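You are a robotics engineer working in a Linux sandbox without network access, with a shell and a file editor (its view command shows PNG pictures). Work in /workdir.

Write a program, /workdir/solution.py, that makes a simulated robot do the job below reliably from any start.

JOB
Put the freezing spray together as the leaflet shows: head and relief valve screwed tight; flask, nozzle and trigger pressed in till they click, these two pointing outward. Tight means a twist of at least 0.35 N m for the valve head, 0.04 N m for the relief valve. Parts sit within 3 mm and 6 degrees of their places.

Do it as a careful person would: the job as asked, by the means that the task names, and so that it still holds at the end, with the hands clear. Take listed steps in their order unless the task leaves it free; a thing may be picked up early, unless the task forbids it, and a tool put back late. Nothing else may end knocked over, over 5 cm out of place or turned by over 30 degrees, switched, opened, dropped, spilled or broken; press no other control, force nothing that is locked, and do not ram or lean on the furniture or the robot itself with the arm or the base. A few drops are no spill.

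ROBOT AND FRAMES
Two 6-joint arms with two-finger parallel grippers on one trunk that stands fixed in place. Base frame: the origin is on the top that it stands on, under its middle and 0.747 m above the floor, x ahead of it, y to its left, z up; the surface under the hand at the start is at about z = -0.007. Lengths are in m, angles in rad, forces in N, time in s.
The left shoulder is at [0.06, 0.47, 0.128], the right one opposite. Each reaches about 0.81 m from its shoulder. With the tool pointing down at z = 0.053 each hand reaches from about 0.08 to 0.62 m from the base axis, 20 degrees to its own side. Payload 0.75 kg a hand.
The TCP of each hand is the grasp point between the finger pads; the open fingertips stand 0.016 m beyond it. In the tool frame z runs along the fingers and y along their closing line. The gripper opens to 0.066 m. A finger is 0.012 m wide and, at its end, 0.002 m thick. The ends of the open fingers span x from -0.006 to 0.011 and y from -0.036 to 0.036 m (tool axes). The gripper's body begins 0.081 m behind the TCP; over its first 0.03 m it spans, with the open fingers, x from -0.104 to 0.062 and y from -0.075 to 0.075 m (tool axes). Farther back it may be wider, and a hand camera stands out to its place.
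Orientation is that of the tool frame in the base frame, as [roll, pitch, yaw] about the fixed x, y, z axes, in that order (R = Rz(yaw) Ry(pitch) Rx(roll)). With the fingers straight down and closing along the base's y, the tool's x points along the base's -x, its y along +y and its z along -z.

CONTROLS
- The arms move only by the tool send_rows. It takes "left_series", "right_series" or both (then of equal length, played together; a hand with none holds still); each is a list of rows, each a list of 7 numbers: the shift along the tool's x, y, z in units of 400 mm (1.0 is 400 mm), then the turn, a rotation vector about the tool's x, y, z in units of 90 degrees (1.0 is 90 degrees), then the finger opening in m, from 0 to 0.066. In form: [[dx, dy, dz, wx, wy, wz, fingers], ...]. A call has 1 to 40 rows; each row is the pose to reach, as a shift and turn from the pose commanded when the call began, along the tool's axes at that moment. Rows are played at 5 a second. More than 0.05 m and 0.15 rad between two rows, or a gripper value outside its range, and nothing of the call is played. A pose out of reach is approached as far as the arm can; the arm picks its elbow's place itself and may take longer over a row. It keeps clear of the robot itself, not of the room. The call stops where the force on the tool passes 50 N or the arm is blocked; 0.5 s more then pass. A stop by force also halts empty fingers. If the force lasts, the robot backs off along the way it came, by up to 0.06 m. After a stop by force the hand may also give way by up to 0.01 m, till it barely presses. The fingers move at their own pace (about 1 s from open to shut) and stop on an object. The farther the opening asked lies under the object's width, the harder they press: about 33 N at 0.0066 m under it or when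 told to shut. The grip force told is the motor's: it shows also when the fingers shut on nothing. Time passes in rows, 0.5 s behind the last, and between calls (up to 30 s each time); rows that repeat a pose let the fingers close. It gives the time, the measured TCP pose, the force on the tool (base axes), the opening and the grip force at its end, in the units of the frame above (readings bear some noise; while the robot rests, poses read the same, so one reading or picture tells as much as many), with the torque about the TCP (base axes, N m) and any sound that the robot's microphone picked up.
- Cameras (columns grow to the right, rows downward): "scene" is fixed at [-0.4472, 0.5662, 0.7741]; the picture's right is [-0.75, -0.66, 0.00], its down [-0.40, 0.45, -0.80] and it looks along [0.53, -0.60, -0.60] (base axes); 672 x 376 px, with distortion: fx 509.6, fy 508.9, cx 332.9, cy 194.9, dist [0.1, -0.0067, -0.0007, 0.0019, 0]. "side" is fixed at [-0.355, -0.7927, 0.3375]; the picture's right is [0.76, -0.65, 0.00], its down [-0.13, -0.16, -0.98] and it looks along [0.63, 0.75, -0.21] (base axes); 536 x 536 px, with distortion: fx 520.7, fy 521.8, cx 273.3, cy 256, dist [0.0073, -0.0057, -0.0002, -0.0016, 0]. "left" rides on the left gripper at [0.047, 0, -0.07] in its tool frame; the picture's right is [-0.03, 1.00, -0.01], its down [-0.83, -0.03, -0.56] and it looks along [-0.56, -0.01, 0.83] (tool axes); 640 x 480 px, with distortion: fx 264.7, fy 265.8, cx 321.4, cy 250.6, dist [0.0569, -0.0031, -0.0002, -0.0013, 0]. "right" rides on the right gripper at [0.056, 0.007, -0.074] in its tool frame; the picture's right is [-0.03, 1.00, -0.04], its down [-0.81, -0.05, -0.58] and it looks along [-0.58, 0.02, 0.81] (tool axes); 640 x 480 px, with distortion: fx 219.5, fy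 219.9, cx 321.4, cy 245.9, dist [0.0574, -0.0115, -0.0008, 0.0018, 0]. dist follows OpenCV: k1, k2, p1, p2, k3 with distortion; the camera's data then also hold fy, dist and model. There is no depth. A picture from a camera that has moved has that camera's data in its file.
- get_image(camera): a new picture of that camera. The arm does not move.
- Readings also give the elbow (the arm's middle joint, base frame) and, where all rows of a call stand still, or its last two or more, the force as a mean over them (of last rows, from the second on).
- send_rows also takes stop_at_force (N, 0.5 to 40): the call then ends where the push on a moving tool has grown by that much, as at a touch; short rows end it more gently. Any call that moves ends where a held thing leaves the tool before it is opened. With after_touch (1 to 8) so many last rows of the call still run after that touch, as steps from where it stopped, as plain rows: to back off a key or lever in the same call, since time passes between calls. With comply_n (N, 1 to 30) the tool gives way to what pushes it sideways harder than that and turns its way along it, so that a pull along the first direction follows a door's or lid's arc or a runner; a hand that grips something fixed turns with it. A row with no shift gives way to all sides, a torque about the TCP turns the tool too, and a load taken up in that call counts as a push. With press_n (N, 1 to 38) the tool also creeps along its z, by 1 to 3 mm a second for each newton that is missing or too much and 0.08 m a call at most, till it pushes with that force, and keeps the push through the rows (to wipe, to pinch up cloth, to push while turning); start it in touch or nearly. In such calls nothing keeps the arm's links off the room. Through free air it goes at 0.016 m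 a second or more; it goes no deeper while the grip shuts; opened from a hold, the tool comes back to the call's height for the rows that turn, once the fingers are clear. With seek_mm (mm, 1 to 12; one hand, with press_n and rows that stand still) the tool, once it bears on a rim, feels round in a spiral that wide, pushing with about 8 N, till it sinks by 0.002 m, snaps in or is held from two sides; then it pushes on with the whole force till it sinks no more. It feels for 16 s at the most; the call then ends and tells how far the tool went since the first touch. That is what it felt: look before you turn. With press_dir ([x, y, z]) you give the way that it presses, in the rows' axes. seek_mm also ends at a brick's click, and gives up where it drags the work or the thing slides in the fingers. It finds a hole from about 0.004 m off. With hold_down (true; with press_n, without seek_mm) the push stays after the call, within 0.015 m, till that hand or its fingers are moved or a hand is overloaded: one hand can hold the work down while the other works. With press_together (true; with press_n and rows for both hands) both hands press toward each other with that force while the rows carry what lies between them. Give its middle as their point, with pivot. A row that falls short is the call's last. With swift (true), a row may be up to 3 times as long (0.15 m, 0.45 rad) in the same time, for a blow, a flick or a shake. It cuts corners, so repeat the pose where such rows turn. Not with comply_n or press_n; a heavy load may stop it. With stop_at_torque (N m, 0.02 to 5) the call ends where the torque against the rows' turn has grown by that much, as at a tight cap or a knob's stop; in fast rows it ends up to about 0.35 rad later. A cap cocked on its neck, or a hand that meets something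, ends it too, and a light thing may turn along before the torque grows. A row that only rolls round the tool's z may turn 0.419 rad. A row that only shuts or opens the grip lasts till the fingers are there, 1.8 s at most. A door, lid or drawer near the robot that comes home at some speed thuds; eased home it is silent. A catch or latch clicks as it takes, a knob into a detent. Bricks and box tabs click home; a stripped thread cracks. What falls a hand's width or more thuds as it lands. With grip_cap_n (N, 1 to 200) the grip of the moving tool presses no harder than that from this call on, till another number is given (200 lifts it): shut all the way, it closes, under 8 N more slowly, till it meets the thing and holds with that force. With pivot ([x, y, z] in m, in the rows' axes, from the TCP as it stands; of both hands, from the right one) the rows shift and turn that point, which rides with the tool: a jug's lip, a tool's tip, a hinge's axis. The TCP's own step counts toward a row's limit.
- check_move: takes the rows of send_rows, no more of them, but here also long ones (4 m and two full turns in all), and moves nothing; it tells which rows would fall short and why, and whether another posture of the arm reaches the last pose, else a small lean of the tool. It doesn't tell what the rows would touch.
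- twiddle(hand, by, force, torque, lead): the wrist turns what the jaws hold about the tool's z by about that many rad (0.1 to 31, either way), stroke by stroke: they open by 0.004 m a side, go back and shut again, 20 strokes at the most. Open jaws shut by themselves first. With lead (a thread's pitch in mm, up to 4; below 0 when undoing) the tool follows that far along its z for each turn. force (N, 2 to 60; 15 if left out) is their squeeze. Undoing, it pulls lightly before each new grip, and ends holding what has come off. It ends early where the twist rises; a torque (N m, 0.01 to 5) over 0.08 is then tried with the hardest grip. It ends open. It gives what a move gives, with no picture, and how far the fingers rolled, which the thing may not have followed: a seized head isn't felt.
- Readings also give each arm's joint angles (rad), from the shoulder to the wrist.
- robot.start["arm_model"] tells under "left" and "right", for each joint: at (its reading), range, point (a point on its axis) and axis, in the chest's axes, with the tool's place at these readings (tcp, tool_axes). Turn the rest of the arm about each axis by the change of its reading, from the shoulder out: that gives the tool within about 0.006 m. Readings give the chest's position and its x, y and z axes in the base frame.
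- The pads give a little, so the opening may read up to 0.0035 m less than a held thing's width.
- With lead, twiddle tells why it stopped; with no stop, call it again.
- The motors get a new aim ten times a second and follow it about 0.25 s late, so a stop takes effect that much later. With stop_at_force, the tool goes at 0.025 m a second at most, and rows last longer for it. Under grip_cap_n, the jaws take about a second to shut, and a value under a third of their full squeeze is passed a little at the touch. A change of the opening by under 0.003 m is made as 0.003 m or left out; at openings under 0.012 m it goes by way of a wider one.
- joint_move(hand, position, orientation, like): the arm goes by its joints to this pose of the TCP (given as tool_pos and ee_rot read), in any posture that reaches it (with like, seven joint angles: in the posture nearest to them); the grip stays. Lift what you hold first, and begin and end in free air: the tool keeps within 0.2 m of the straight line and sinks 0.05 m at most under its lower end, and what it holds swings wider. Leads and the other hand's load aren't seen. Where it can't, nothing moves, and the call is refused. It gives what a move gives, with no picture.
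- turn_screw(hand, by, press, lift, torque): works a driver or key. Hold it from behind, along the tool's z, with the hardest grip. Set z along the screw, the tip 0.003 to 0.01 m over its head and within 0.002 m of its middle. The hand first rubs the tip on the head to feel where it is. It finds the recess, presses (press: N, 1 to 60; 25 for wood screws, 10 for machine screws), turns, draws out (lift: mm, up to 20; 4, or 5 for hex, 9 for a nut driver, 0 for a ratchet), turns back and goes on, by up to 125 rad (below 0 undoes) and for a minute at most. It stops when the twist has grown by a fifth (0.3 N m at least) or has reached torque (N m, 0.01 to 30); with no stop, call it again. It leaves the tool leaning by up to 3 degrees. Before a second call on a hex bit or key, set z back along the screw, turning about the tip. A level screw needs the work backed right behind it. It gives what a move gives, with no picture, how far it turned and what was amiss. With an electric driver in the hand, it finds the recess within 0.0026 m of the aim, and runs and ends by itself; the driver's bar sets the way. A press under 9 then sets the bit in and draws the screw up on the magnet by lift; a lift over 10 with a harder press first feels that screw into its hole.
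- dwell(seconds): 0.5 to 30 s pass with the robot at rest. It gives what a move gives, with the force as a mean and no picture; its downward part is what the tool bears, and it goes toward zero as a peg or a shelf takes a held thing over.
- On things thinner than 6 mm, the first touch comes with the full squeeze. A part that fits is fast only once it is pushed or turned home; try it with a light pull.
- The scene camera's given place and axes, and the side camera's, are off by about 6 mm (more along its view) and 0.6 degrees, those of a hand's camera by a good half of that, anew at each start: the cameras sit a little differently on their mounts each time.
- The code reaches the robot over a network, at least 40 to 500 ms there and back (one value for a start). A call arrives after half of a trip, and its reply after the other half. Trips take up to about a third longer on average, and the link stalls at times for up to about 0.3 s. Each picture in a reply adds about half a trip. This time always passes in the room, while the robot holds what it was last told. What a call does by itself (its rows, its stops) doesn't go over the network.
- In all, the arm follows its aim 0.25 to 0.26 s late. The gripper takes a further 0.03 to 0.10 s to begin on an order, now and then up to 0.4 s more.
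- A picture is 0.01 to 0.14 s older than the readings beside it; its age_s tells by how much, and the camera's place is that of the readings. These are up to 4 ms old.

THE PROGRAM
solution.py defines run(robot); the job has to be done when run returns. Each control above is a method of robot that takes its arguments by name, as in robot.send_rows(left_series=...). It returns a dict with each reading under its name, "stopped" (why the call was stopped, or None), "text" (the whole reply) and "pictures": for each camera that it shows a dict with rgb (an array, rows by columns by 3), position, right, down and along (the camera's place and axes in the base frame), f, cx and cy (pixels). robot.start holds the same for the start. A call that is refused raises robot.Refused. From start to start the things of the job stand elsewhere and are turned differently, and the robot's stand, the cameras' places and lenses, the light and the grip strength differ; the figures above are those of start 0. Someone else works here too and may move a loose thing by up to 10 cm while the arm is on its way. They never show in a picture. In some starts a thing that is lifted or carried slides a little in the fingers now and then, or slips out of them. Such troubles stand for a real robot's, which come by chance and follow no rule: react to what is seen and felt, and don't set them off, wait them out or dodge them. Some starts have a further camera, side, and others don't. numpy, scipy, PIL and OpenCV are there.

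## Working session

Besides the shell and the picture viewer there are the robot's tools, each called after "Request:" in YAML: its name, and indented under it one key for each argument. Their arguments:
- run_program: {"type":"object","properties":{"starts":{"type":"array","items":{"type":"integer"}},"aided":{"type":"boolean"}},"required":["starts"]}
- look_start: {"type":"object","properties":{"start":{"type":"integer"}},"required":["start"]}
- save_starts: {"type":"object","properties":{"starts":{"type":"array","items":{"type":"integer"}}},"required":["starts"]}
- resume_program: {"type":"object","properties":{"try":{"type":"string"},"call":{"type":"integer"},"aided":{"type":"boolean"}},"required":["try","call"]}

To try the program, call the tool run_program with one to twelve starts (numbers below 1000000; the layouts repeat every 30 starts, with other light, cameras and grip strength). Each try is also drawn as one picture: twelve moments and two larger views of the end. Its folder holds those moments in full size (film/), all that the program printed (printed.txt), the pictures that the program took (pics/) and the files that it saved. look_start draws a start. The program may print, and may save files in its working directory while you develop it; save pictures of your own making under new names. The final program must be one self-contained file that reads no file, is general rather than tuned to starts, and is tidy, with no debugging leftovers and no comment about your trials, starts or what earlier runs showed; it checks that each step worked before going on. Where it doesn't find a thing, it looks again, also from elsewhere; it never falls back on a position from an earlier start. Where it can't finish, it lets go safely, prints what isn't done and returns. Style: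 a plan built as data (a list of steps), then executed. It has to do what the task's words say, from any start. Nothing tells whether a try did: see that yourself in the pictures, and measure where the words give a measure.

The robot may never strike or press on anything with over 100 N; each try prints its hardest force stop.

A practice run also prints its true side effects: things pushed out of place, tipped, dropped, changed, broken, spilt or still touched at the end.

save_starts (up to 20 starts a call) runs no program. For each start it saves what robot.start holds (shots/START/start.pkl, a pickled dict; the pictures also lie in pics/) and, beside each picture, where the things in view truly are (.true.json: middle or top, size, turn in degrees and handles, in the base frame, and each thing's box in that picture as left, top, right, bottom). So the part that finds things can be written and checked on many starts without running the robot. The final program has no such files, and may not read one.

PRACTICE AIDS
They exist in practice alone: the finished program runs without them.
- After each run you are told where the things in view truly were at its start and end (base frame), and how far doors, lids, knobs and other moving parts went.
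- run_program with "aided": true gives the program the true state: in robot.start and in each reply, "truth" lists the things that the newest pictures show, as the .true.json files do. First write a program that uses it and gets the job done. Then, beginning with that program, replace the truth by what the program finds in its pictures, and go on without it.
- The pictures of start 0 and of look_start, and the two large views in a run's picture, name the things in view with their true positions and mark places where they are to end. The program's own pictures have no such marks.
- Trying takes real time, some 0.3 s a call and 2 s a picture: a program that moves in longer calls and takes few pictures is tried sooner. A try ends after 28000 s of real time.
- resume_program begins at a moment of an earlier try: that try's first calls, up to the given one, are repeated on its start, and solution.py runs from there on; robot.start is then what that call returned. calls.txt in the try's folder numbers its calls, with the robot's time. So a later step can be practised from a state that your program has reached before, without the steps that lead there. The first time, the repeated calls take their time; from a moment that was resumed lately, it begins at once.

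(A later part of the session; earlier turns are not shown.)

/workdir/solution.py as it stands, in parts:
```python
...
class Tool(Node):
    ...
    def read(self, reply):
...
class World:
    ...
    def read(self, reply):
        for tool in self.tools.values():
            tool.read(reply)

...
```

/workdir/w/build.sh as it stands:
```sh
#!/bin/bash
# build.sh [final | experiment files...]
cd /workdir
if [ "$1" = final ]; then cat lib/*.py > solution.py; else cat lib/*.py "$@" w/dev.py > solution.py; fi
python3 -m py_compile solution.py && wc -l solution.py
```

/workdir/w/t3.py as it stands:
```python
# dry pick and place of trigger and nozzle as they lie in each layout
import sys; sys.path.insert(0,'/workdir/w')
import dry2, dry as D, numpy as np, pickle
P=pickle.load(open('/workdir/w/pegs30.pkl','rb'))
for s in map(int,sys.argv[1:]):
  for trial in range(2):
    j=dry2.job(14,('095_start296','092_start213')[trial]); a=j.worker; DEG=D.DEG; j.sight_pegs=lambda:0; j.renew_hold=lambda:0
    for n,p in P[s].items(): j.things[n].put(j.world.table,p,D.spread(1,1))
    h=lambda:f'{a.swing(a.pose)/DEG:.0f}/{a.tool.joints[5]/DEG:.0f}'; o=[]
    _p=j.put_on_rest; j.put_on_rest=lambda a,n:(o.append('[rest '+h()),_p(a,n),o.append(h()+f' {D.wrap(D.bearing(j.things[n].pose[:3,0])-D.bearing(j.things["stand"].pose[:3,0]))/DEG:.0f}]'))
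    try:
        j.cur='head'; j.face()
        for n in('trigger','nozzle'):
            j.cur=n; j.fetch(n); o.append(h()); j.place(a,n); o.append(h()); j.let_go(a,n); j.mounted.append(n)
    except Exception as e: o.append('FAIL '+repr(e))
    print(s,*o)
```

```bash
cd /workdir && grep -n "0.46 + self.shown" lib/*.py; grep -n "spread(3.6" lib/*.py; grep -n "def held_squarely" -A22 lib/*.py; grep -n "def check_hold" -A50 lib/*.py
```

```text
lib/i_handling.py:395:            if name in ON_PEGS and fit and fit.support > 0.46 + self.shown and fit.surprise < 2.2:
lib/i_handling.py:417:        return norm(twist_between(square, self.things[name].local) / spread(3.6, 7)) < 1
lib/i_handling.py:414:    def held_squarely(self, name):
lib/i_handling.py-415-        """Whether a part for a peg lies deep and straight in the fingers, facing the camera."""
lib/i_handling.py-416-        square = inverse(self.hand_at(frame(), PARTS[name].tips, np.pi))
lib/i_handling.py-417-        return norm(twist_between(square, self.things[name].local) / spread(3.6, 7)) < 1
lib/i_handling.py-418-
lib/i_handling.py-419-    def holds(self, arm, name):
lib/i_handling.py-420-        """Whether a part is still in the fingers; the limp ring does not show in their opening."""
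lib/i_handling.py-421-        if name == "ring":
lib/i_handling.py-422-            return self.things[name].local[2, 3] < TIPS[2] + 0.006
lib/i_handling.py-423-        return self.gripped / 3 < arm.tool.opening < self.gripped + 0.004
lib/i_handling.py-424-
lib/i_handling.py-425-    # Seating
lib/i_handling.py-426-
lib/i_handling.py-427-    def holding(self, name, berth, over, aside=(0, 0)):
lib/i_handling.py-428-        """The hand's pose that has the part in it so many mm over a berth."""
lib/i_handling.py-429-        place = shifted(berth.local, np.r_[aside, over] * self.world.mm)
lib/i_handling.py-430-        return berth.carrier.pose @ place @ inverse(self.things[name].local)
lib/i_handling.py-431-
lib/i_handling.py-432-    def best_turn(self, arm, name, berth, yaw=None):
lib/i_handling.py-433-        """A berth turned to suit the hand, or to have it face a yaw, if the part may be turned."""
lib/i_handling.py-434-        if name in ON_PEGS:
lib/i_handling.py-435-            return berth
lib/i_handling.py-436-        held = self.things[name].local
lib/i_handling.py:387:    def check_hold(self, arm, name, *others):
lib/i_handling.py-388-        """See how a part lies in the fingers now, for it may have slid; tell how others show."""
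lib/i_handling.py-389-        view = arm.view()
lib/i_handling.py-390-        fit = self.world.fit(self.things[name], view) if self.shown > 0 else None
lib/i_handling.py-391-        # The same sight again would add only its errors.
lib/i_handling.py-392-        if not (fit and fit.support > 0.38 + self.shown and fit.surprise < 1.5):
lib/i_handling.py-393-            unmoved = self.world.belief.copy()
lib/i_handling.py-394-            self.follow_slide(self.things[name], view)
lib/i_handling.py-395-            if name in ON_PEGS and fit and fit.support > 0.46 + self.shown and fit.surprise < 2.2:
lib/i_handling.py-396-                self.world.belief.restore(unmoved)  # a slide explains the picture no better
lib/i_handling.py-397-        if (self.shown > 0 or self.shown == 0 and name != "ring") and self.holds(arm, name):
lib/i_handling.py-398-            return {other: self.world.observe(self.things[other], view, 0.2) for other in others}
lib/i_handling.py-399-        if name == "ring" or not self.holds(arm, name):
lib/i_handling.py-400-            self.things[name].parent = None
lib/i_handling.py-401-            arm.grip(self.gape(name))
lib/i_handling.py-402-        raise Setback(f"the {name} does not show in the fingers")
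lib/i_handling.py-403-
lib/i_handling.py-404-    def follow_slide(self, thing, view):
lib/i_handling.py-405-        for slide in (spread([0.6, 0.2, 0.7], [0.4, 1.5, 0.4]), spread([3, 0.5, 4], [1, 13, 2])):
lib/i_handling.py-406-            thing.loosen(slide, TIPS)
lib/i_handling.py-407-            if thing.name == "ring":
lib/i_handling.py-408-                self.world.choose_shape(thing, view, OVAL_RINGS)
lib/i_handling.py-409-            fit = self.world.fit(thing, view)
lib/i_handling.py-410-            if not fit or fit.support > 0.5 + max(self.shown - 0.12, 0):
lib/i_handling.py-411-                break
lib/i_handling.py-412-        self.shown = self.world.observe(thing, view, 0.2)
lib/i_handling.py-413-
lib/i_handling.py-414-    def held_squarely(self, name):
lib/i_handling.py-415-        """Whether a part for a peg lies deep and straight in the fingers, facing the camera."""
lib/i_handling.py-416-        square = inverse(self.hand_at(frame(), PARTS[name].tips, np.pi))
lib/i_handling.py-417-        return norm(twist_between(square, self.things[name].local) / spread(3.6, 7)) < 1
lib/i_handling.py-418-
lib/i_handling.py-419-    def holds(self, arm, name):
lib/i_handling.py-420-        """Whether a part is still in the fingers; the limp ring does not show in their opening."""
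lib/i_handling.py-421-        if name == "ring":
lib/i_handling.py-422-            return self.things[name].local[2, 3] < TIPS[2] + 0.006
lib/i_handling.py-423-        return self.gripped / 3 < arm.tool.opening < self.gripped + 0.004
lib/i_handling.py-424-
lib/i_handling.py-425-    # Seating
lib/i_handling.py-426-
lib/i_handling.py-427-    def holding(self, name, berth, over, aside=(0, 0)):
lib/i_handling.py-428-        """The hand's pose that has the part in it so many mm over a berth."""
lib/i_handling.py-429-        place = shifted(berth.local, np.r_[aside, over] * self.world.mm)
lib/i_handling.py-430-        return berth.carrier.pose @ place @ inverse(self.things[name].local)
lib/i_handling.py-431-
lib/i_handling.py-432-    def best_turn(self, arm, name, berth, yaw=None):
lib/i_handling.py-433-        """A berth turned to suit the hand, or to have it face a yaw, if the part may be turned."""
lib/i_handling.py-434-        if name in ON_PEGS:
lib/i_handling.py-435-            return berth
lib/i_handling.py-436-        held = self.things[name].local
lib/i_handling.py-437-        poses = [pose @ inverse(held) for pose in all_turns(berth.pose, 36)]
```

```bash
cd /workdir && diff -ru old/v097 lib | head -400
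```

```text
diff -ru old/v097/h_arm.py lib/h_arm.py
--- old/v097/h_arm.py	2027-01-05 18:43:27.287411276 +0000
+++ lib/h_arm.py	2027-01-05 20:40:35.490875765 +0000
@@ -85,8 +85,16 @@
         sense = np.sign(change) * (abs(change) > 0.0005)
         return joints - sag + sense * friction - lift * force / self.STIFFNESS
 
+    def bridge(self, aim):
+        """The aims that lead up to one that is more than a row away, as after a hard push."""
+        leap = twist_between(*(self.tool.linkage.forward(end)[0] for end in (self.aim, aim)))
+        only_rolls = np.allclose(self.aim[:5], aim[:5])
+        count = 0 if only_rolls else int(max(norm(leap[:3]) / 0.046, norm(leap[3:]) / 0.14))
+        return list(np.linspace(self.aim, aim, count + 2)[1:-1])
+
     def send(self, aims, **options):
         """Play joint aims as rows."""
+        aims = self.bridge(aims[0]) + aims
         for first in range(0, len(aims), 40):
             back = inverse(self.tool.linkage.forward(self.aim)[0])
             steps = [back @ self.tool.linkage.forward(aim)[0] for aim in aims[first:first + 40]]
diff -ru old/v097/i_handling.py lib/i_handling.py
--- old/v097/i_handling.py	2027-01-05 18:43:27.287529026 +0000
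+++ lib/i_handling.py	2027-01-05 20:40:35.491557076 +0000
@@ -39,7 +39,7 @@
 # How far beside its rest a part only balances on an edge of the stand, in mm.
 BALANCING = {"tube": (14, 45), "nozzle": (4, 22), "trigger": (11, 25)}
 AROUND = np.array([rot(angle * DEG * Z) @ X for angle in range(0, 360, 4)])
-FEELERS = [(0, 0), (0, 0), (1.3, 0), (-1.3, 0), (0, 1.3), (0, -1.3)]
+FEELERS = [(0, 0), (0, 0), (1.3, 0), (-1.3, 0), (0, 1.3), (0, -1.3), (2.6, 0), (-2.6, 0)]
 PARKED = (0.18, 0.38, 0.22)
 ROUNDS = ([PARKED, (0.18, 0.28, 0.22), (0.18, 0.18, 0.22), (0.18, 0.08, 0.22)],
           [(0.28, 0.42, 0.29), (0.28, 0.3, 0.29), (0.28, 0.14, 0.29), (0.08, 0.22, 0.22),
@@ -371,9 +371,11 @@
             raise Setback(f"the fingers missed the {name}")
         held = inverse(arm.pose) @ turned(thing.pose, bearing(grasp[:3, 0]) * thing.round)
         held[1, 3] *= name != "ring"
+        rolls = name == "nozzle" and not thing.crosswise and norm(self.off_rest(name)[:2]) > 4
         if name == "nozzle" and not thing.crosswise:
             held = min([held, *self.rolled(held)], key=lambda pose: abs(pose[1, 2]))
         thing.put(arm.tool, held, spread(1, [1, 2, 1.5]))
+        thing.loosen(rolls * spread([2, 1, 2], [6, 6, 2]), TIPS)
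         self.gripped, self.shown = arm.tool.opening, 0.0
         self.check_hold(arm, name)
         arm.move(shifted(arm.pose, 0.025 * Z), step=0.008)
@@ -385,10 +387,13 @@
     def check_hold(self, arm, name, *others):
         """See how a part lies in the fingers now, for it may have slid; tell how others show."""
         view = arm.view()
-        fit = self.world.fit(self.things[name], view)
+        fit = self.world.fit(self.things[name], view) if self.shown > 0 else None
         # The same sight again would add only its errors.
-        if not (fit and self.shown > 0 and fit.support > 0.38 + self.shown and fit.surprise < 1.5):
+        if not (fit and fit.support > 0.38 + self.shown and fit.surprise < 1.5):
+            unmoved = self.world.belief.copy()
             self.follow_slide(self.things[name], view)
+            if name in ON_PEGS and fit and fit.support > 0.46 + self.shown and fit.surprise < 2.2:
+                self.world.belief.restore(unmoved)  # a slide explains the picture no better
         if (self.shown > 0 or self.shown == 0 and name != "ring") and self.holds(arm, name):
             return {other: self.world.observe(self.things[other], view, 0.2) for other in others}
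         if name == "ring" or not self.holds(arm, name):
@@ -406,6 +411,11 @@
                 break
         self.shown = self.world.observe(thing, view, 0.2)
 
+    def held_squarely(self, name):
+        """Whether a part for a peg lies deep and straight in the fingers, facing the camera."""
+        square = inverse(self.hand_at(frame(), PARTS[name].tips, np.pi))
+        return norm(twist_between(square, self.things[name].local) / spread(3.6, 7)) < 1
+
     def holds(self, arm, name):
         """Whether a part is still in the fingers; the limp ring does not show in their opening."""
         if name == "ring":
@@ -447,6 +457,10 @@
         thing, stand, table = self.things[name], self.things["stand"], self.world.table
         berth = Berth(stand, frame(np.multiply(RESTS[name], self.world.mm)), ["stand"])
         berth = self.best_turn(arm, name, berth)
+        if name == "nozzle":  # where the wrist needs it, the barrel goes beside its prop
+            turns = [replace(berth, local=turned(berth.local, angle * DEG))
+                     for angle in (0, -35, 35, -55, 55)]
+            berth = min(turns, key=lambda turn: max(arm.strain(self.holding(name, turn, 0)), 8))
         stand.loosen(spread([1, 1, 0], [0, 0, 0.5]))
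         self.hover(arm, name, berth)
         self.lower(arm, name, berth, 3)
diff -ru old/v097/j_job.py lib/j_job.py
--- old/v097/j_job.py	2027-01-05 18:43:27.287606097 +0000
+++ lib/j_job.py	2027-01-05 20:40:35.492239647 +0000
@@ -102,7 +102,11 @@
             self.put_on_rest(self.take(name), name)  # held as it is, it has failed to go on
         if "head" in self.mounted and not self.steadying:
             self.steady()
-        return self.take(name)
+        arm = self.take(name)
+        if name == "nozzle" and not self.held_squarely(name):
+            self.put_on_rest(arm, name)
+            arm = self.take(name)
+        return arm
 
     def mount(self, name):
         part, arm = PARTS[name], self.fetch(name)
@@ -375,8 +379,7 @@
     def face(self):
         """Turn the whole spray by its head, so that the pegs stand clear of the holding hand."""
         arm, head, yaw = self.worker, self.things["head"], self.stroke_start()
-        facing = bearing(-self.grasp(arm, "nozzle")[:3, 0])
-        on_nozzle = self.hand_at(self.seat("nozzle"), PARTS["nozzle"].tips, facing)
+        on_nozzle = self.hand_at(self.seat("nozzle"), PARTS["nozzle"].tips, np.pi)
         for _ in range(4):
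             self.sight_pegs()
             angle = (bearing(head.pose[:3, 0]) - bearing(self.holder.pose[:3, 1]) + 0.4) % np.pi
```

```bash
cd /workdir && export OMP_NUM_THREADS=1 OPENBLAS_NUM_THREADS=1 && sed -i 's/0.46 + self.shown/0.43 + self.shown/; s/spread(3.6, 7)/spread(3, 6)/' lib/i_handling.py && awk 'length>100' lib/*.py; w/build.sh final; (timeout 280 python w/dry2.py 2>&1 | tail -25) & (timeout 280 python w/t3.py 0 13 2>&1 | tail -25); wait
```

```text
2434 solution.py
ring ok 29 None
unhook ok 82 None
slack ok 24 None
seat ok 30 None
caught flask False
pop ok 51 None
flask Setback 29 ['<lambda>:16', 'mount:123'] the flask has not gone home
pick ok 19 <Arm object at 0x7f482e5302d0>
trig Setback 103 ['<lambda>:17', 'mount:123'] the trigger has not gone home
finish Setback 18 ['finish:418'] not seen in place: ring
True True
False True
False True
0 -10/-16 -81/75 -10/4 99/-109
0 -10/-19 103/-119 -10/2 -77/65
13 -30/-2 -81/75 44/-51 99/-109
13 -30/-5 103/-119 [rest 44/-67 -30/14 0] -30/13 -77/64
```

```bash
cd /workdir && cp -r lib old/v098 && cp solution.py old/solution_v098.py && python -m pyflakes solution.py 2>&1 | head; python -c "import ast;ast.parse(open('solution.py').read())"; grep -n "open(\|imwrite\|pickle\|truth" solution.py | head
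```

```text
python3.13: No module named pyflakes
```

Request:
run_program:
  starts: [361,364,366,368,372,373,376,379,382,388]

```text
start 361: the simulator could not run this start; take another

start 364: the simulator could not run this start; take another

start 366: the simulator could not run this start; take another

start 368: the simulator could not run this start; take another

start 372: the simulator could not run this start; take another

start 373: the simulator could not run this start; take another

start 376: the simulator could not run this start; take another

start 379: the simulator could not run this start; take another

start 382: the simulator could not run this start; take another

start 388: the simulator could not run this start; take another
```

```bash
cd /workdir; df -h . /tmp | cat; free -m; ps aux --sort=-%mem | head -8 | cut -c1-200; ls -dt runs/* | head -12; du -sh runs
```

```text
Filesystem      Size  Used Avail Use% Mounted on
/dev/vda        252G   12G   70G  14% /
/dev/vda        252G   12G   70G  14% /
               total        used        free      shared  buff/cache   available
Mem:            3984         396        3238          13         627        3587
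Swap:              0           0           0
USER       PID %CPU %MEM    VSZ   RSS TTY      STAT START   TIME COMMAND
root         1  0.3  0.4  70444 16944 ?        S<Ll Jan04   7:18 /process_api --firecracker-init --addr 0.0.0.0:2024 --max-ws-buffer-size 32768 --block-local-connections --log-vsock-port 5002 --contro
agent      450  0.0  0.1   6108  5172 ?        Ss   Jan04   0:01 bash /dev/fd/3
agent    23891  0.0  0.1   7112  4204 ?        R    20:51   0:00 ps aux --sort=-%mem
agent    23884  0.0  0.0   6108  3352 ?        S    20:51   0:00 bash /dev/fd/3
agent    23893  0.0  0.0   7696  3340 ?        S    20:51   0:00 cut -c1-200
agent    23892  0.0  0.0   7696  3200 ?        S    20:51   0:00 head -8
runs/099_start379
runs/099_start372
runs/099_start376
runs/099_start368
runs/099_start364
runs/099_start373
runs/099_start361
runs/099_start366
runs/099_start382
runs/099_start388
runs/097_start345
runs/097_start356
9.6G	runs
```

```bash
cd /workdir && ls -la --time-style=full-iso runs/099_start361 runs/099_start379 runs/099_start388; for s in 361 379; do tail -3 runs/099_start$s/calls.txt runs/099_start$s/printed.txt 2>&1 | cut -c1-200; ls runs/099_start$s/pics 2>/dev/null | wc -l; done; ls -d runs/098* 2>/dev/null
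```

```text
runs/099_start361:
total 148
drwxr-xr-x   4 agent agent   4096 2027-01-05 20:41:42.679687263 +0000 .
drwxr-xr-x 229 agent agent  12288 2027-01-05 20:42:19.675689032 +0000 ..
drwxr-xr-x   2 agent agent  12288 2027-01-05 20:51:39.459715793 +0000 .link
drwxr-xr-x   2 agent agent   4096 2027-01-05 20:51:31.399017863 +0000 pics
-rw-r--r--   1 agent agent    163 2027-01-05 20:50:14.732704641 +0000 printed.txt
-rw-r--r--   1 agent agent 114302 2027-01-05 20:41:42.361977420 +0000 solution.py

runs/099_start379:
total 152
drwxr-xr-x   4 agent agent   4096 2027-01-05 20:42:20.147689054 +0000 .
drwxr-xr-x 229 agent agent  12288 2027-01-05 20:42:19.675689032 +0000 ..
drwxr-xr-x   2 agent agent  20480 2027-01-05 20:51:39.601033065 +0000 .link
drwxr-xr-x   2 agent agent   4096 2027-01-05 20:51:29.954581230 +0000 pics
-rw-r--r--   1 agent agent      0 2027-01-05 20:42:20.019519715 +0000 printed.txt
-rw-r--r--   1 agent agent 114302 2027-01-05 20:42:19.691207005 +0000 solution.py

runs/099_start388:
total 156
drwxr-xr-x   4 agent agent   4096 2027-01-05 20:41:41.699687216 +0000 .
drwxr-xr-x 229 agent agent  12288 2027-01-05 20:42:19.675689032 +0000 ..
drwxr-xr-x   2 agent agent  20480 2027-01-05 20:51:39.495715795 +0000 .link
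drwxr-xr-x   2 agent agent   4096 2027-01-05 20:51:38.688902486 +0000 pics
-rw-r--r--   1 agent agent      0 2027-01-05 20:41:41.664570551 +0000 printed.txt
-rw-r--r--   1 agent agent 114302 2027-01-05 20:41:41.351276194 +0000 solution.py
tail: option used in invalid context -- 3
126
tail: option used in invalid context -- 3
146
```

```bash
cd /workdir && for d in runs/099_*; do echo "== $d $(ls $d/pics | wc -l) last $(ls -t --time-style=+%T -l $d/pics | sed -n 2p | awk '{print $6,$7}')"; cut -c1-200 $d/printed.txt; done; ls -l --time-style=+%T runs/097_start330/pics | awk '{print $6,$7}' | sed -n '2p;60p;130p;$p'
```

```text
== runs/099_start361 126 last 00:00:00 000_left.json
Setback (stand the foot where both hands reach it): the foot is not where it was
Setback (lay the seal ring round the neck): the ring does not show in the fingers
== runs/099_start364 136 last 00:00:00 000_left.json
== runs/099_start366 124 last 00:00:00 000_left.json
== runs/099_start368 136 last 00:00:00 000_left.json
== runs/099_start372 132 last 00:00:00 000_left.json
== runs/099_start373 132 last 00:00:00 000_left.json
== runs/099_start376 138 last 00:00:00 000_left.json
== runs/099_start379 146 last 00:00:00 000_left.json
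== runs/099_start382 152 last 00:00:00 000_left.json
== runs/099_start388 152 last 00:00:00 000_left.json
00:00:00 000_left.json
00:00:00 143_left.json
00:00:00 297_right.json
00:00:00 647_right.png
```

Request:
run_program:
  starts: [391,394,398,403,409]

```text
start 391: the program ran to its end; ended at 1678 s after 986 calls; force stops 0; side effects: none; picture: runs/100_start391/film.png
truly, at the start (base frame, m): spray foot middle [0.159, 0.143, 0.011], turned -103.0 degrees; insulating sleeve middle [0.232, 0.305, 0.034], turned -83.0 degrees; seal ring middle [0.138, -0.112, 0.015]; dip tube middle [0.205, -0.143, 0.061], turned 33.0 degrees; spray flask middle [0.318, 0.161, 0.06], turned -113.0 degrees; valve head middle [0.161, 0.309, 0.022], turned -108.0 degrees; relief valve middle [0.134, -0.172, 0.021], turned 35.0 degrees; spray nozzle middle [0.115, -0.262, 0.045], turned -98.0 degrees; spray trigger middle [0.189, -0.259, 0.041], turned 82.0 degrees; leaflet middle [0.47, 0.034, 0.128], turned -98.0 degrees; spray parts stand middle [0.16, -0.186, 0.048], turned -98.0 degrees; drying beads tub middle [0.427, -0.572, 0.035], turned -159.0 degrees
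truly, at the end (base frame, m): spray foot middle [0.128, 0.012, 0.011], turned 81.0 degrees; insulating sleeve middle [0.128, 0.013, 0.06], turned -157.0 degrees; seal ring middle [0.13, 0.011, 0.11]; dip tube middle [0.128, 0.013, 0.091], turned -105.0 degrees; spray flask middle [0.128, 0.012, 0.068], turned 112.0 degrees; valve head middle [0.128, 0.012, 0.135], turned -171.0 degrees; relief valve middle [0.128, 0.012, 0.163], turned 2.0 degrees; spray nozzle middle [0.084, 0.005, 0.167], turned -171.0 degrees; spray trigger middle [0.159, 0.017, 0.135], turned -171.0 degrees; spray parts stand middle [0.159, -0.188, 0.048], turned -98.0 degrees; drying beads tub middle [0.427, -0.572, 0.035], turned -159.0 degrees
The spray is put together.

start 394: the program ran to its end; ended at 1369 s after 958 calls; force stops 0; side effects: none; picture: runs/100_start394/film.png
truly, at the start (base frame, m): spray foot middle [0.226, 0.025, 0.01], turned -100.0 degrees; insulating sleeve middle [0.107, 0.241, 0.034], turned -89.0 degrees; seal ring middle [0.116, -0.095, 0.014]; dip tube middle [0.18, -0.123, 0.06], turned 17.0 degrees; spray flask middle [0.211, 0.238, 0.059], turned -123.0 degrees; valve head middle [0.009, 0.232, 0.021], turned -103.0 degrees; relief valve middle [0.103, -0.172, 0.02], turned 97.0 degrees; spray nozzle middle [0.095, -0.248, 0.044], turned -95.0 degrees; spray trigger middle [0.17, -0.241, 0.04], turned 85.0 degrees; leaflet middle [0.437, 0.173, 0.133], turned -69.0 degrees; spray parts stand middle [0.136, -0.169, 0.048], turned -95.0 degrees; drying beads tub middle [0.606, -0.536, 0.041], turned -76.0 degrees
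truly, at the end (base frame, m): spray foot middle [0.181, 0.002, 0.01], turned 14.0 degrees; insulating sleeve middle [0.181, 0.003, 0.059], turned -140.0 degrees; seal ring middle [0.179, 0.004, 0.11]; dip tube middle [0.181, 0.003, 0.091], turned 95.0 degrees; spray flask middle [0.181, 0.002, 0.067], turned -39.0 degrees; valve head middle [0.181, 0.003, 0.136], turned -162.0 degrees; relief valve middle [0.181, 0.003, 0.164], turned -178.0 degrees; spray nozzle middle [0.114, -0.182, 0.01], turned 7.0 degrees; spray trigger middle [0.211, 0.012, 0.136], turned -162.0 degrees; spray parts stand middle [0.135, -0.157, 0.048], turned -96.0 degrees; leaflet middle [0.437, 0.173, 0.133], turned -69.0 degrees
Setback (hang the dip tube into the flask): stopped in row 2 (right hand): the held thing left the tool; the commanded pose is now the measured one
Setback (press the nozzle on, pointing outward): stopped in row 9 (right hand): the held thing left the tool; the commanded pose is now the measured one
Setback (press the nozzle on, pointing outward): stopped in row 17 (right hand): the held thing left the tool; the commanded pose is now the measured one
Setback (press the nozzle on, pointing outward): stopped in row 6 (right hand): the held thing left the tool; the commanded pose is now the measured one
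Setback (press the nozzle on, pointing outward): the fingers missed the nozzle
Setback (press the nozzle on, pointing outward): the fingers missed the nozzle
Setback (press the nozzle on, pointing outward): the fingers missed the nozzle
Not done: press the nozzle on, pointing outward; check that the valve head is still tight; clear the hands and check the spray

start 398: the program ran to its end; ended at 963 s after 672 calls; force stops 0; side effects: none; picture: runs/100_start398/film.png
truly, at the start (base frame, m): spray foot middle [0.134, 0.039, 0.009], turned -80.0 degrees; insulating sleeve middle [0.239, 0.329, 0.032], turned -133.0 degrees; seal ring middle [0.083, -0.186, 0.013]; dip tube middle [0.147, -0.207, 0.057], turned -64.0 degrees; spray flask middle [0.26, 0.19, 0.056], turned -143.0 degrees; valve head middle [0.122, 0.314, 0.02], turned -95.0 degrees; relief valve middle [0.062, -0.263, 0.019], turned 10.0 degrees; spray nozzle middle [0.077, -0.332, 0.042], turned -90.0 degrees; spray trigger middle [0.147, -0.32, 0.038], turned 90.0 degrees; drying beads tub middle [0.417, -0.586, 0.041], turned -56.0 degrees; spray parts stand middle [0.11, -0.254, 0.045], turned -90.0 degrees; leaflet middle [0.369, 0.05, 0.123], turned -99.0 degrees
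truly, at the end (base frame, m): spray foot middle [0.126, -0.016, 0.009], turned -108.0 degrees; insulating sleeve middle [0.126, -0.015, 0.056], turned -132.0 degrees; seal ring middle [0.127, -0.014, 0.104]; dip tube middle [0.126, -0.016, 0.086], turned -153.0 degrees; spray flask middle [0.126, -0.016, 0.064], turned 140.0 degrees; valve head middle [0.126, -0.016, 0.129], turned -175.0 degrees; relief valve middle [0.126, -0.016, 0.155], turned -132.0 degrees; spray nozzle middle [0.083, -0.021, 0.159], turned -172.0 degrees; spray trigger middle [0.157, -0.013, 0.129], turned -175.0 degrees; spray parts stand middle [0.11, -0.256, 0.045], turned -90.0 degrees; drying beads tub middle [0.417, -0.586, 0.041], turned -56.0 degrees; leaflet middle [0.369, 0.05, 0.123], turned -99.0 degrees
The spray is put together.

start 403: the program ran to its end; ended at 933 s after 666 calls; force stops 0; side effects: none; picture: runs/100_start403/film.png
truly, at the start (base frame, m): spray foot middle [0.183, 0.085, 0.01], turned -84.0 degrees; insulating sleeve middle [0.104, 0.341, 0.034], turned -92.0 degrees; seal ring middle [0.183, -0.14, 0.015]; dip tube middle [0.23, -0.192, 0.06], turned -83.0 degrees; spray flask middle [0.21, 0.269, 0.059], turned -88.0 degrees; valve head middle [0.045, 0.274, 0.021], turned -45.0 degrees; relief valve middle [0.159, -0.197, 0.02], turned -85.0 degrees; spray nozzle middle [0.105, -0.283, 0.045], turned -46.0 degrees; spray trigger middle [0.172, -0.293, 0.04], turned 60.0 degrees; leaflet middle [0.411, 0.169, 0.13], turned -85.0 degrees; spray parts stand middle [0.173, -0.215, 0.048], turned -120.0 degrees; drying beads tub middle [0.55, -0.467, 0.043], turned -58.0 degrees
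truly, at the end (base frame, m): spray foot middle [0.117, -0.015, 0.01], turned 172.0 degrees; insulating sleeve middle [0.117, -0.015, 0.059], turned -14.0 degrees; seal ring middle [0.116, -0.014, 0.109]; dip tube middle [0.117, -0.014, 0.09], turned 128.0 degrees; spray flask middle [0.117, -0.015, 0.067], turned 129.0 degrees; valve head middle [0.117, -0.015, 0.134], turned -169.0 degrees; relief valve middle [0.117, -0.015, 0.162], turned 159.0 degrees; spray nozzle middle [0.074, -0.024, 0.166], turned -167.0 degrees; spray trigger middle [0.148, -0.009, 0.134], turned -169.0 degrees; spray parts stand middle [0.172, -0.218, 0.048], turned -120.0 degrees; leaflet middle [0.411, 0.169, 0.13], turned -85.0 degrees; drying beads tub middle [0.55, -0.467, 0.043], turned -58.0 degrees
The spray is put together.

start 409: the program ran to its end; ended at 937 s after 629 calls; force stops 0; side effects: none; picture: runs/100_start409/film.png
truly, at the start (base frame, m): spray foot middle [0.154, 0.015, 0.004], turned -53.0 degrees; insulating sleeve middle [0.027, 0.297, 0.027], turned -82.0 degrees; seal ring middle [0.218, -0.199, 0.009]; dip tube middle [0.294, -0.206, 0.053], turned 4.0 degrees; spray flask middle [0.038, 0.099, 0.053], turned -104.0 degrees; valve head middle [-0.012, 0.176, 0.015], turned -69.0 degrees; relief valve middle [0.238, -0.287, 0.014], turned -8.0 degrees; spray nozzle middle [0.257, -0.348, 0.038], turned -75.0 degrees; spray trigger middle [0.336, -0.32, 0.034], turned 113.0 degrees; spray parts stand middle [0.269, -0.262, 0.041], turned -75.0 degrees; leaflet middle [0.337, 0.158, 0.118], turned -84.0 degrees
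truly, at the end (base frame, m): spray foot middle [0.129, -0.017, 0.004], turned 135.0 degrees; insulating sleeve middle [0.129, -0.017, 0.053], turned -142.0 degrees; seal ring middle [0.131, -0.016, 0.102]; dip tube middle [0.129, -0.017, 0.083], turned -175.0 degrees; spray flask middle [0.129, -0.017, 0.06], turned 84.0 degrees; valve head middle [0.129, -0.017, 0.128], turned -170.0 degrees; relief valve middle [0.129, -0.017, 0.155], turned 132.0 degrees; spray nozzle middle [0.085, -0.025, 0.159], turned -169.0 degrees; spray trigger middle [0.16, -0.012, 0.128], turned -172.0 degrees; spray parts stand middle [0.268, -0.263, 0.041], turned -76.0 degrees; leaflet middle [0.337, 0.158, 0.118], turned -84.0 degrees
The spray is put together.
```

```bash
cd /workdir; for d in runs/100_*; do echo "$d $(stat -c '%y' $d/solution.py | cut -c12-19) $(stat -c '%y' $d/printed.txt | cut -c12-19) $(stat -c '%y' $d | cut -c12-19) $(ls $d/pics | wc -l)"; done; grep -n "left the tool" runs/100_start394/calls.txt | cut -c1-260; sed -n '640,660p' runs/100_start394/calls.txt | cut -c1-220; uptime
```

```text
runs/100_start391 20:54:20 22:24:21 22:25:08 416
runs/100_start394 20:54:42 21:54:45 21:55:23 426
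runs/100_start398 20:54:20 21:38:49 21:39:11 294
runs/100_start403 20:54:20 21:36:22 21:36:44 292
runs/100_start409 20:54:20 21:31:41 21:32:03 288
640 929.7 s send_rows
641 929.8 s get_image
642 931.1 s send_rows
643 932.7 s send_rows
644 932.7 s get_image
645 933.9 s send_rows
646 935.0 s send_rows
647 936.0 s send_rows
648 936.9 s send_rows
649 938.3 s send_rows
650 938.4 s get_image
651 940.5 s send_rows
652 940.5 s get_image
653 943.1 s send_rows
654 948.1 s send_rows
655 948.2 s get_image
656 952.7 s send_rows
657 952.8 s get_image
658 953.9 s joint_move
659 954.9 s joint_move
660 955.9 s joint_move
 22:25:28 up 1 day, 14:42,  0 users,  load average: 0.10, 0.05, 0.06
```

View /workdir/runs/100_start394/film.png

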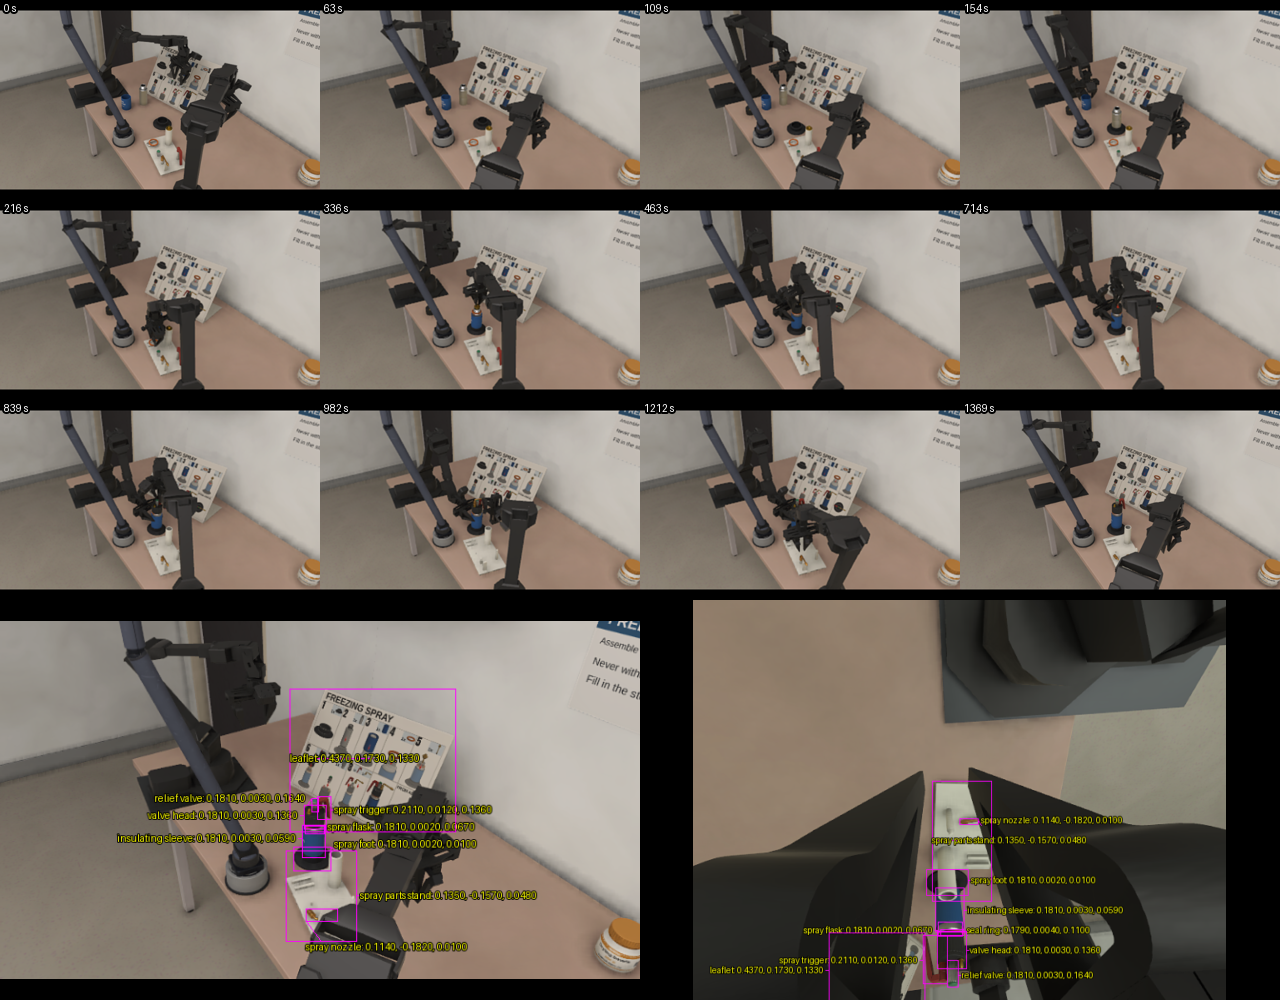

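```bash
cd /workdir && sed -n 225,386p lib/i_handling.py; sed -n 425,500p lib/j_job.py
```

```text
        if route[0][2, 3] > start[2, 3] + 0.002:
            arm.move(route[0], step=0.012)
        arm.move(*route[1:])

    def arrive(self, arm, goal):
        """Travel to a goal in free air and renew the arm's aim, which drifts call by call."""
        self.travel(arm, arm.within_reach(goal))
        with suppress(Setback):
            arm.anchor()

    def make_way(self, arm):
        for other in self.arms:
            if other is not arm and other is not self.steadying:
                self.park(other)

    def parked(self, arm):
        return norm((arm.pose - arm.station(*PARKED))[:3, 3]) < 0.03

    def park(self, arm):
        if not self.parked(arm):
            self.travel(arm, arm.station(*PARKED))

    def roomiest(self, arm, name, poses, sequel=None):
        """Of some poses of the hand on a part, the one with most room that is not far swung.

        A sequel tells where the hand then has to go from each; it needs room there too.
        """
        relief = self.world.relief(arm.tool, self.things[name])
        hand = arm.tool.body(opening=self.gape(name)).shape.points * MM

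        def crowding(pose):
            if arm.tool.joints_for(pose) is None:
                return np.inf
            return sum(ramp(relief.lack(apply(pose, hand), margin), -margin, 0).sum()
                       * (0.004 / margin) ** 2 for margin in (0.004, 0.01, 0.024))

        def cost(pose):
            tried = sum(norm(twist_between(pose, miss) / spread(12, 25)) < 1
                        for miss in self.misses)
            later = crowding(sequel(pose)) if sequel else 0
            about_turn = norm((pose - arm.pose)[:2, 3]) < 0.03 and pose[:3, 0] @ arm.pose[:3, 0] < 0
            return crowding(pose) + arm.strain(pose) + 3 * tried + 2 * about_turn + later

        return min(poses, key=cost)

    # Taking

    def width(self, name):
        width = SIDE_HOLDS[name][2] if self.things[name].crosswise else PARTS[name].width
        return width * self.world.mm

    def gape(self, name):
        room = 12 if self.things[name].crosswise else PARTS[name].room
        return min(self.width(name) + room * self.world.mm, WIDE_OPEN)

    def side_grasp(self, arm, name):
        """The hand's pose on a fallen part, in the part's frame."""
        (middle, line, width), back = SIDE_HOLDS[name], inverse(self.things[name].pose)
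        across = unit(np.cross(line, back[:3, 2]))
        spins = (0,) if width < 10 else (-20, 0, 20)
        leans = (16,) if name == "tube" else (-12, 0, 16)
        poses = []
        for way, spin, lean in product((1, -1), spins, leans):
            axes = (rot(spin * DEG * line) @ rot(-lean * DEG * across)
                    @ np.c_[way * line, way * across, np.cross(line, across)])
            tips = (middle + (3.5 + width / 7) * axes[:, 2]) * self.world.mm
            poses.append(inverse(back) @ frame(tips, axes) @ frame(-TIPS))
        return back @ self.roomiest(
            arm, name, poses, lambda pose: self.perch(arm, name, back @ pose).pose @ back @ pose)

    def rolled(self, pose):
        """Poses into which leaning fingers can roll the nozzle about its barrel."""
        barrel = frame(32.4 * self.world.mm * Z)
        return [pose @ barrel @ frame(0 * Z, rot(roll * DEG * X)) @ inverse(barrel)
                for roll in (-30, -20, 20, 30)]

    def grasp(self, arm, name):
        """The hand's pose on a part, in the part's frame."""
        part, thing, mm = PARTS[name], self.things[name], self.world.mm
        if thing.crosswise:
            return self.side_grasp(arm, name)
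        stand, middle, tips = self.things["stand"], thing.pose, part.tips
        off_rest = self.off_rest(name)
        yaws = arm.inward + np.arange(-150, 151, 15) * DEG
        leans = [part.lean] if part.lean else [0, -10 * DEG, -20 * DEG]
        if name in ON_PEGS:
            # The camera keeps to the part's outer side, unless that winds the wrist up.
            yaws, leans = [bearing(-middle[:3, 0])], [0]
            joints = arm.tool.joints_for(self.hand_at(middle, tips, yaws[0]))
            if joints is None or abs(joints[5]) > 2.6:
                yaws = [bearing(middle[:3, 0])]
            if norm(off_rest[:2]) > 4:
                tips = max(tips, PIN + 2.5)
        elif name == "ring" and norm(off_rest / [8, 25, 6]) < 1:
            middle = shifted(middle, -np.clip(off_rest[0], -3.5, 3.5) * mm * stand.pose[:3, 0])
            skews = [0] if self.apart("ring", "valve") > 0.055 else [-8, 0, 8]
            yaws = [bearing(way * stand.pose[:3, 1]) + skew * DEG
                    for way in (1, -1) for skew in skews]
        elif name == "ring":
            tips, leans = 0, [0, 12 * DEG]
        poses = [self.hand_at(middle, tips, yaw, lean) for yaw in yaws for lean in leans]
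        if name == "nozzle" and thing.parent is self.world.table and norm(off_rest[:2]) > 4:
            poses += [self.hand_at(pose, 28, yaws[0]) for pose in self.rolled(middle)]
        return inverse(thing.pose) @ self.roomiest(arm, name, poses)

    def approach(self, arm, name):
        """Bring the open fingers round a part, watching it on the way; tell the grasp."""
        thing = self.things[name]
        arm.fingers, self.clicked = WIDE_OPEN, False
        grasp = self.grasp(arm, name)
        for _ in range(3):
            planned = thing.pose @ grasp
            self.arrive(arm, shifted(planned, 0.075 * Z))
            if not self.review(arm, name):
                self.lose(name)
            grasp = self.grasp(arm, name)
            if norm(twist_between(planned, thing.pose @ grasp) / spread(12, 20)) < 1:
                break
        arm.fingers = self.gape(name)
        arm.move(shifted(thing.pose @ grasp, 0.034 * Z), step=0.02)
        if self.look(arm, name)[name] < 0:
            self.lose(name)
        arm.settle(shifted(thing.pose @ grasp, 0.026 * Z), leeway=FAIR)
        by_touch = thing.crosswise or name == "ring" and abs(apply(grasp, TIPS)[2]) < 0.001
        arm.move(shifted(thing.pose @ grasp, (0.007 if by_touch else 0.003) * Z), step=0.008)
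        thing.loosen(spread([1, 1, 0], 0))
        if self.look(arm, name)[name] < -0.1:
            self.lose(name)
        if by_touch:
            self.sink(arm, shifted(thing.pose @ grasp, (0.002 if thing.crosswise else -0.001) * Z))
        else:
            arm.settle(thing.pose @ grasp, leeway=spread(0.8, 1))
        return grasp

    def pick(self, arm, name):
        """Take a part, lift it a little, and see that it has come along."""
        part, thing, grasp = PARTS[name], self.things[name], self.approach(arm, name)
        self.source = thing.pose
        self.misses.append(thing.pose @ grasp)
        if (arm.pose - thing.pose @ grasp)[2, 3] < 0.005:
            arm.grip(part.grip * self.world.mm)
        aside = abs((inverse(arm.pose) @ thing.pose @ grasp)[0, 3])
        off_centre = name in ON_PEGS and not thing.crosswise and aside > 0.0022
        if abs(arm.tool.opening - self.width(name)) > 0.004 or off_centre:
            arm.grip(self.gape(name))
            thing.loosen(spread([3, 3, 0], [0, 0, 0 if thing.round else 6]))
            raise Setback(f"the fingers missed the {name}")
        held = inverse(arm.pose) @ turned(thing.pose, bearing(grasp[:3, 0]) * thing.round)
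        held[1, 3] *= name != "ring"
        rolls = name == "nozzle" and not thing.crosswise and norm(self.off_rest(name)[:2]) > 4
        if name == "nozzle" and not thing.crosswise:
            held = min([held, *self.rolled(held)], key=lambda pose: abs(pose[1, 2]))
        thing.put(arm.tool, held, spread(1, [1, 2, 1.5]))
        thing.loosen(rolls * spread([2, 1, 2], [6, 6, 2]), TIPS)
        self.gripped, self.shown = arm.tool.opening, 0.0
        self.check_hold(arm, name)
        arm.move(shifted(arm.pose, 0.025 * Z), step=0.008)
        if name == "ring" and apply(grasp, TIPS)[2] < -0.003:
            arm.grip(35 * self.world.mm)  # flattened sides keep the ring from swivelling
        self.check_hold(arm, name)
        self.misses = []

            if arm is self.steadying or self.parked(arm):
                continue
            load = self.load(arm)
            if load and not self.holds(arm, load.name):
                load.parent = None
            if not self.load(arm):
                wider = 0 if arm.fingers else 0.012
                arm.grip(max(arm.fingers, arm.tool.opening + wider), grip_cap_n=200)
            self.travel(arm, shifted(arm.pose, max(0.17 - arm.pose[2, 3], 0.01) * Z))
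            if self.lost():
                arm.grip(arm.fingers if self.load(arm) else WIDE_OPEN)
                self.locate(self.lost(), [arm.view()])

    def give_up(self):
        """Put back what is held, and take the hands away."""
        for arm in self.arms:
            load = self.load(arm)
            if load:
                goal = self.source @ inverse(load.local)
                self.travel(arm, shifted(goal, (0.11 if load.name == "tube" else 0.03) * Z))
                self.sink(arm, goal)
                arm.grip(self.gape(load.name))
                load.put(self.world.table, inverse(self.world.table.pose) @ load.pose, ROUGH)
        self.make_way(None)
        self.release()


PLAN = [
    ("find the parts", Job.survey),
    ("stand the foot where both hands reach it", Job.set_foot),
    ("press the flask into the foot", Job.mount, "flask"),
    ("slide the sleeve over the flask", Job.mount, "sleeve"),
    ("make sure of the dip tube on the stand", Job.secure, "tube"),
    ("make sure of the nozzle on the stand", Job.secure, "nozzle"),
    ("make sure of the trigger on the stand", Job.secure, "trigger"),
    ("lay the seal ring round the neck", Job.lay_ring),
    ("hang the dip tube into the flask", Job.mount, "tube"),
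    ("set the valve head on the neck", Job.mount, "head"),
    ("hold the spray steady", Job.steady),
    ("screw the valve head tight", Job.screw, "head"),
    ("see that the head has not squeezed the seal ring out", Job.seat_ring),
    ("screw the relief valve on tight", Job.screw, "valve"),
    ("turn the pegs clear of the holding hand", Job.face),
    ("press the trigger on, pointing outward", Job.mount, "trigger"),
    ("press the nozzle on, pointing outward", Job.mount, "nozzle"),
    ("check that the valve head is still tight", Job.snug),
    ("clear the hands and check the spray", Job.finish),
]
TRIES = 6


def attempt(job, action, *arguments):
    """Carry out an action; tell what went wrong, if anything did."""
    try:
        action(job, *arguments)
    except Setback as setback:
        return str(setback)
    return None


def execute(job, plan):
    for number, (title, *step) in enumerate(plan):
        for _ in range(TRIES):
            trouble = attempt(job, *step)
            if not trouble:
                break
            print(f"Setback ({title}): {trouble}")
            attempt(job, Job.recover)
        else:
            attempt(job, Job.give_up)
            print("Not done: " + "; ".join(title for title, *_ in plan[number:]))
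            return
    print("The spray is put together.")


def run(robot):
```

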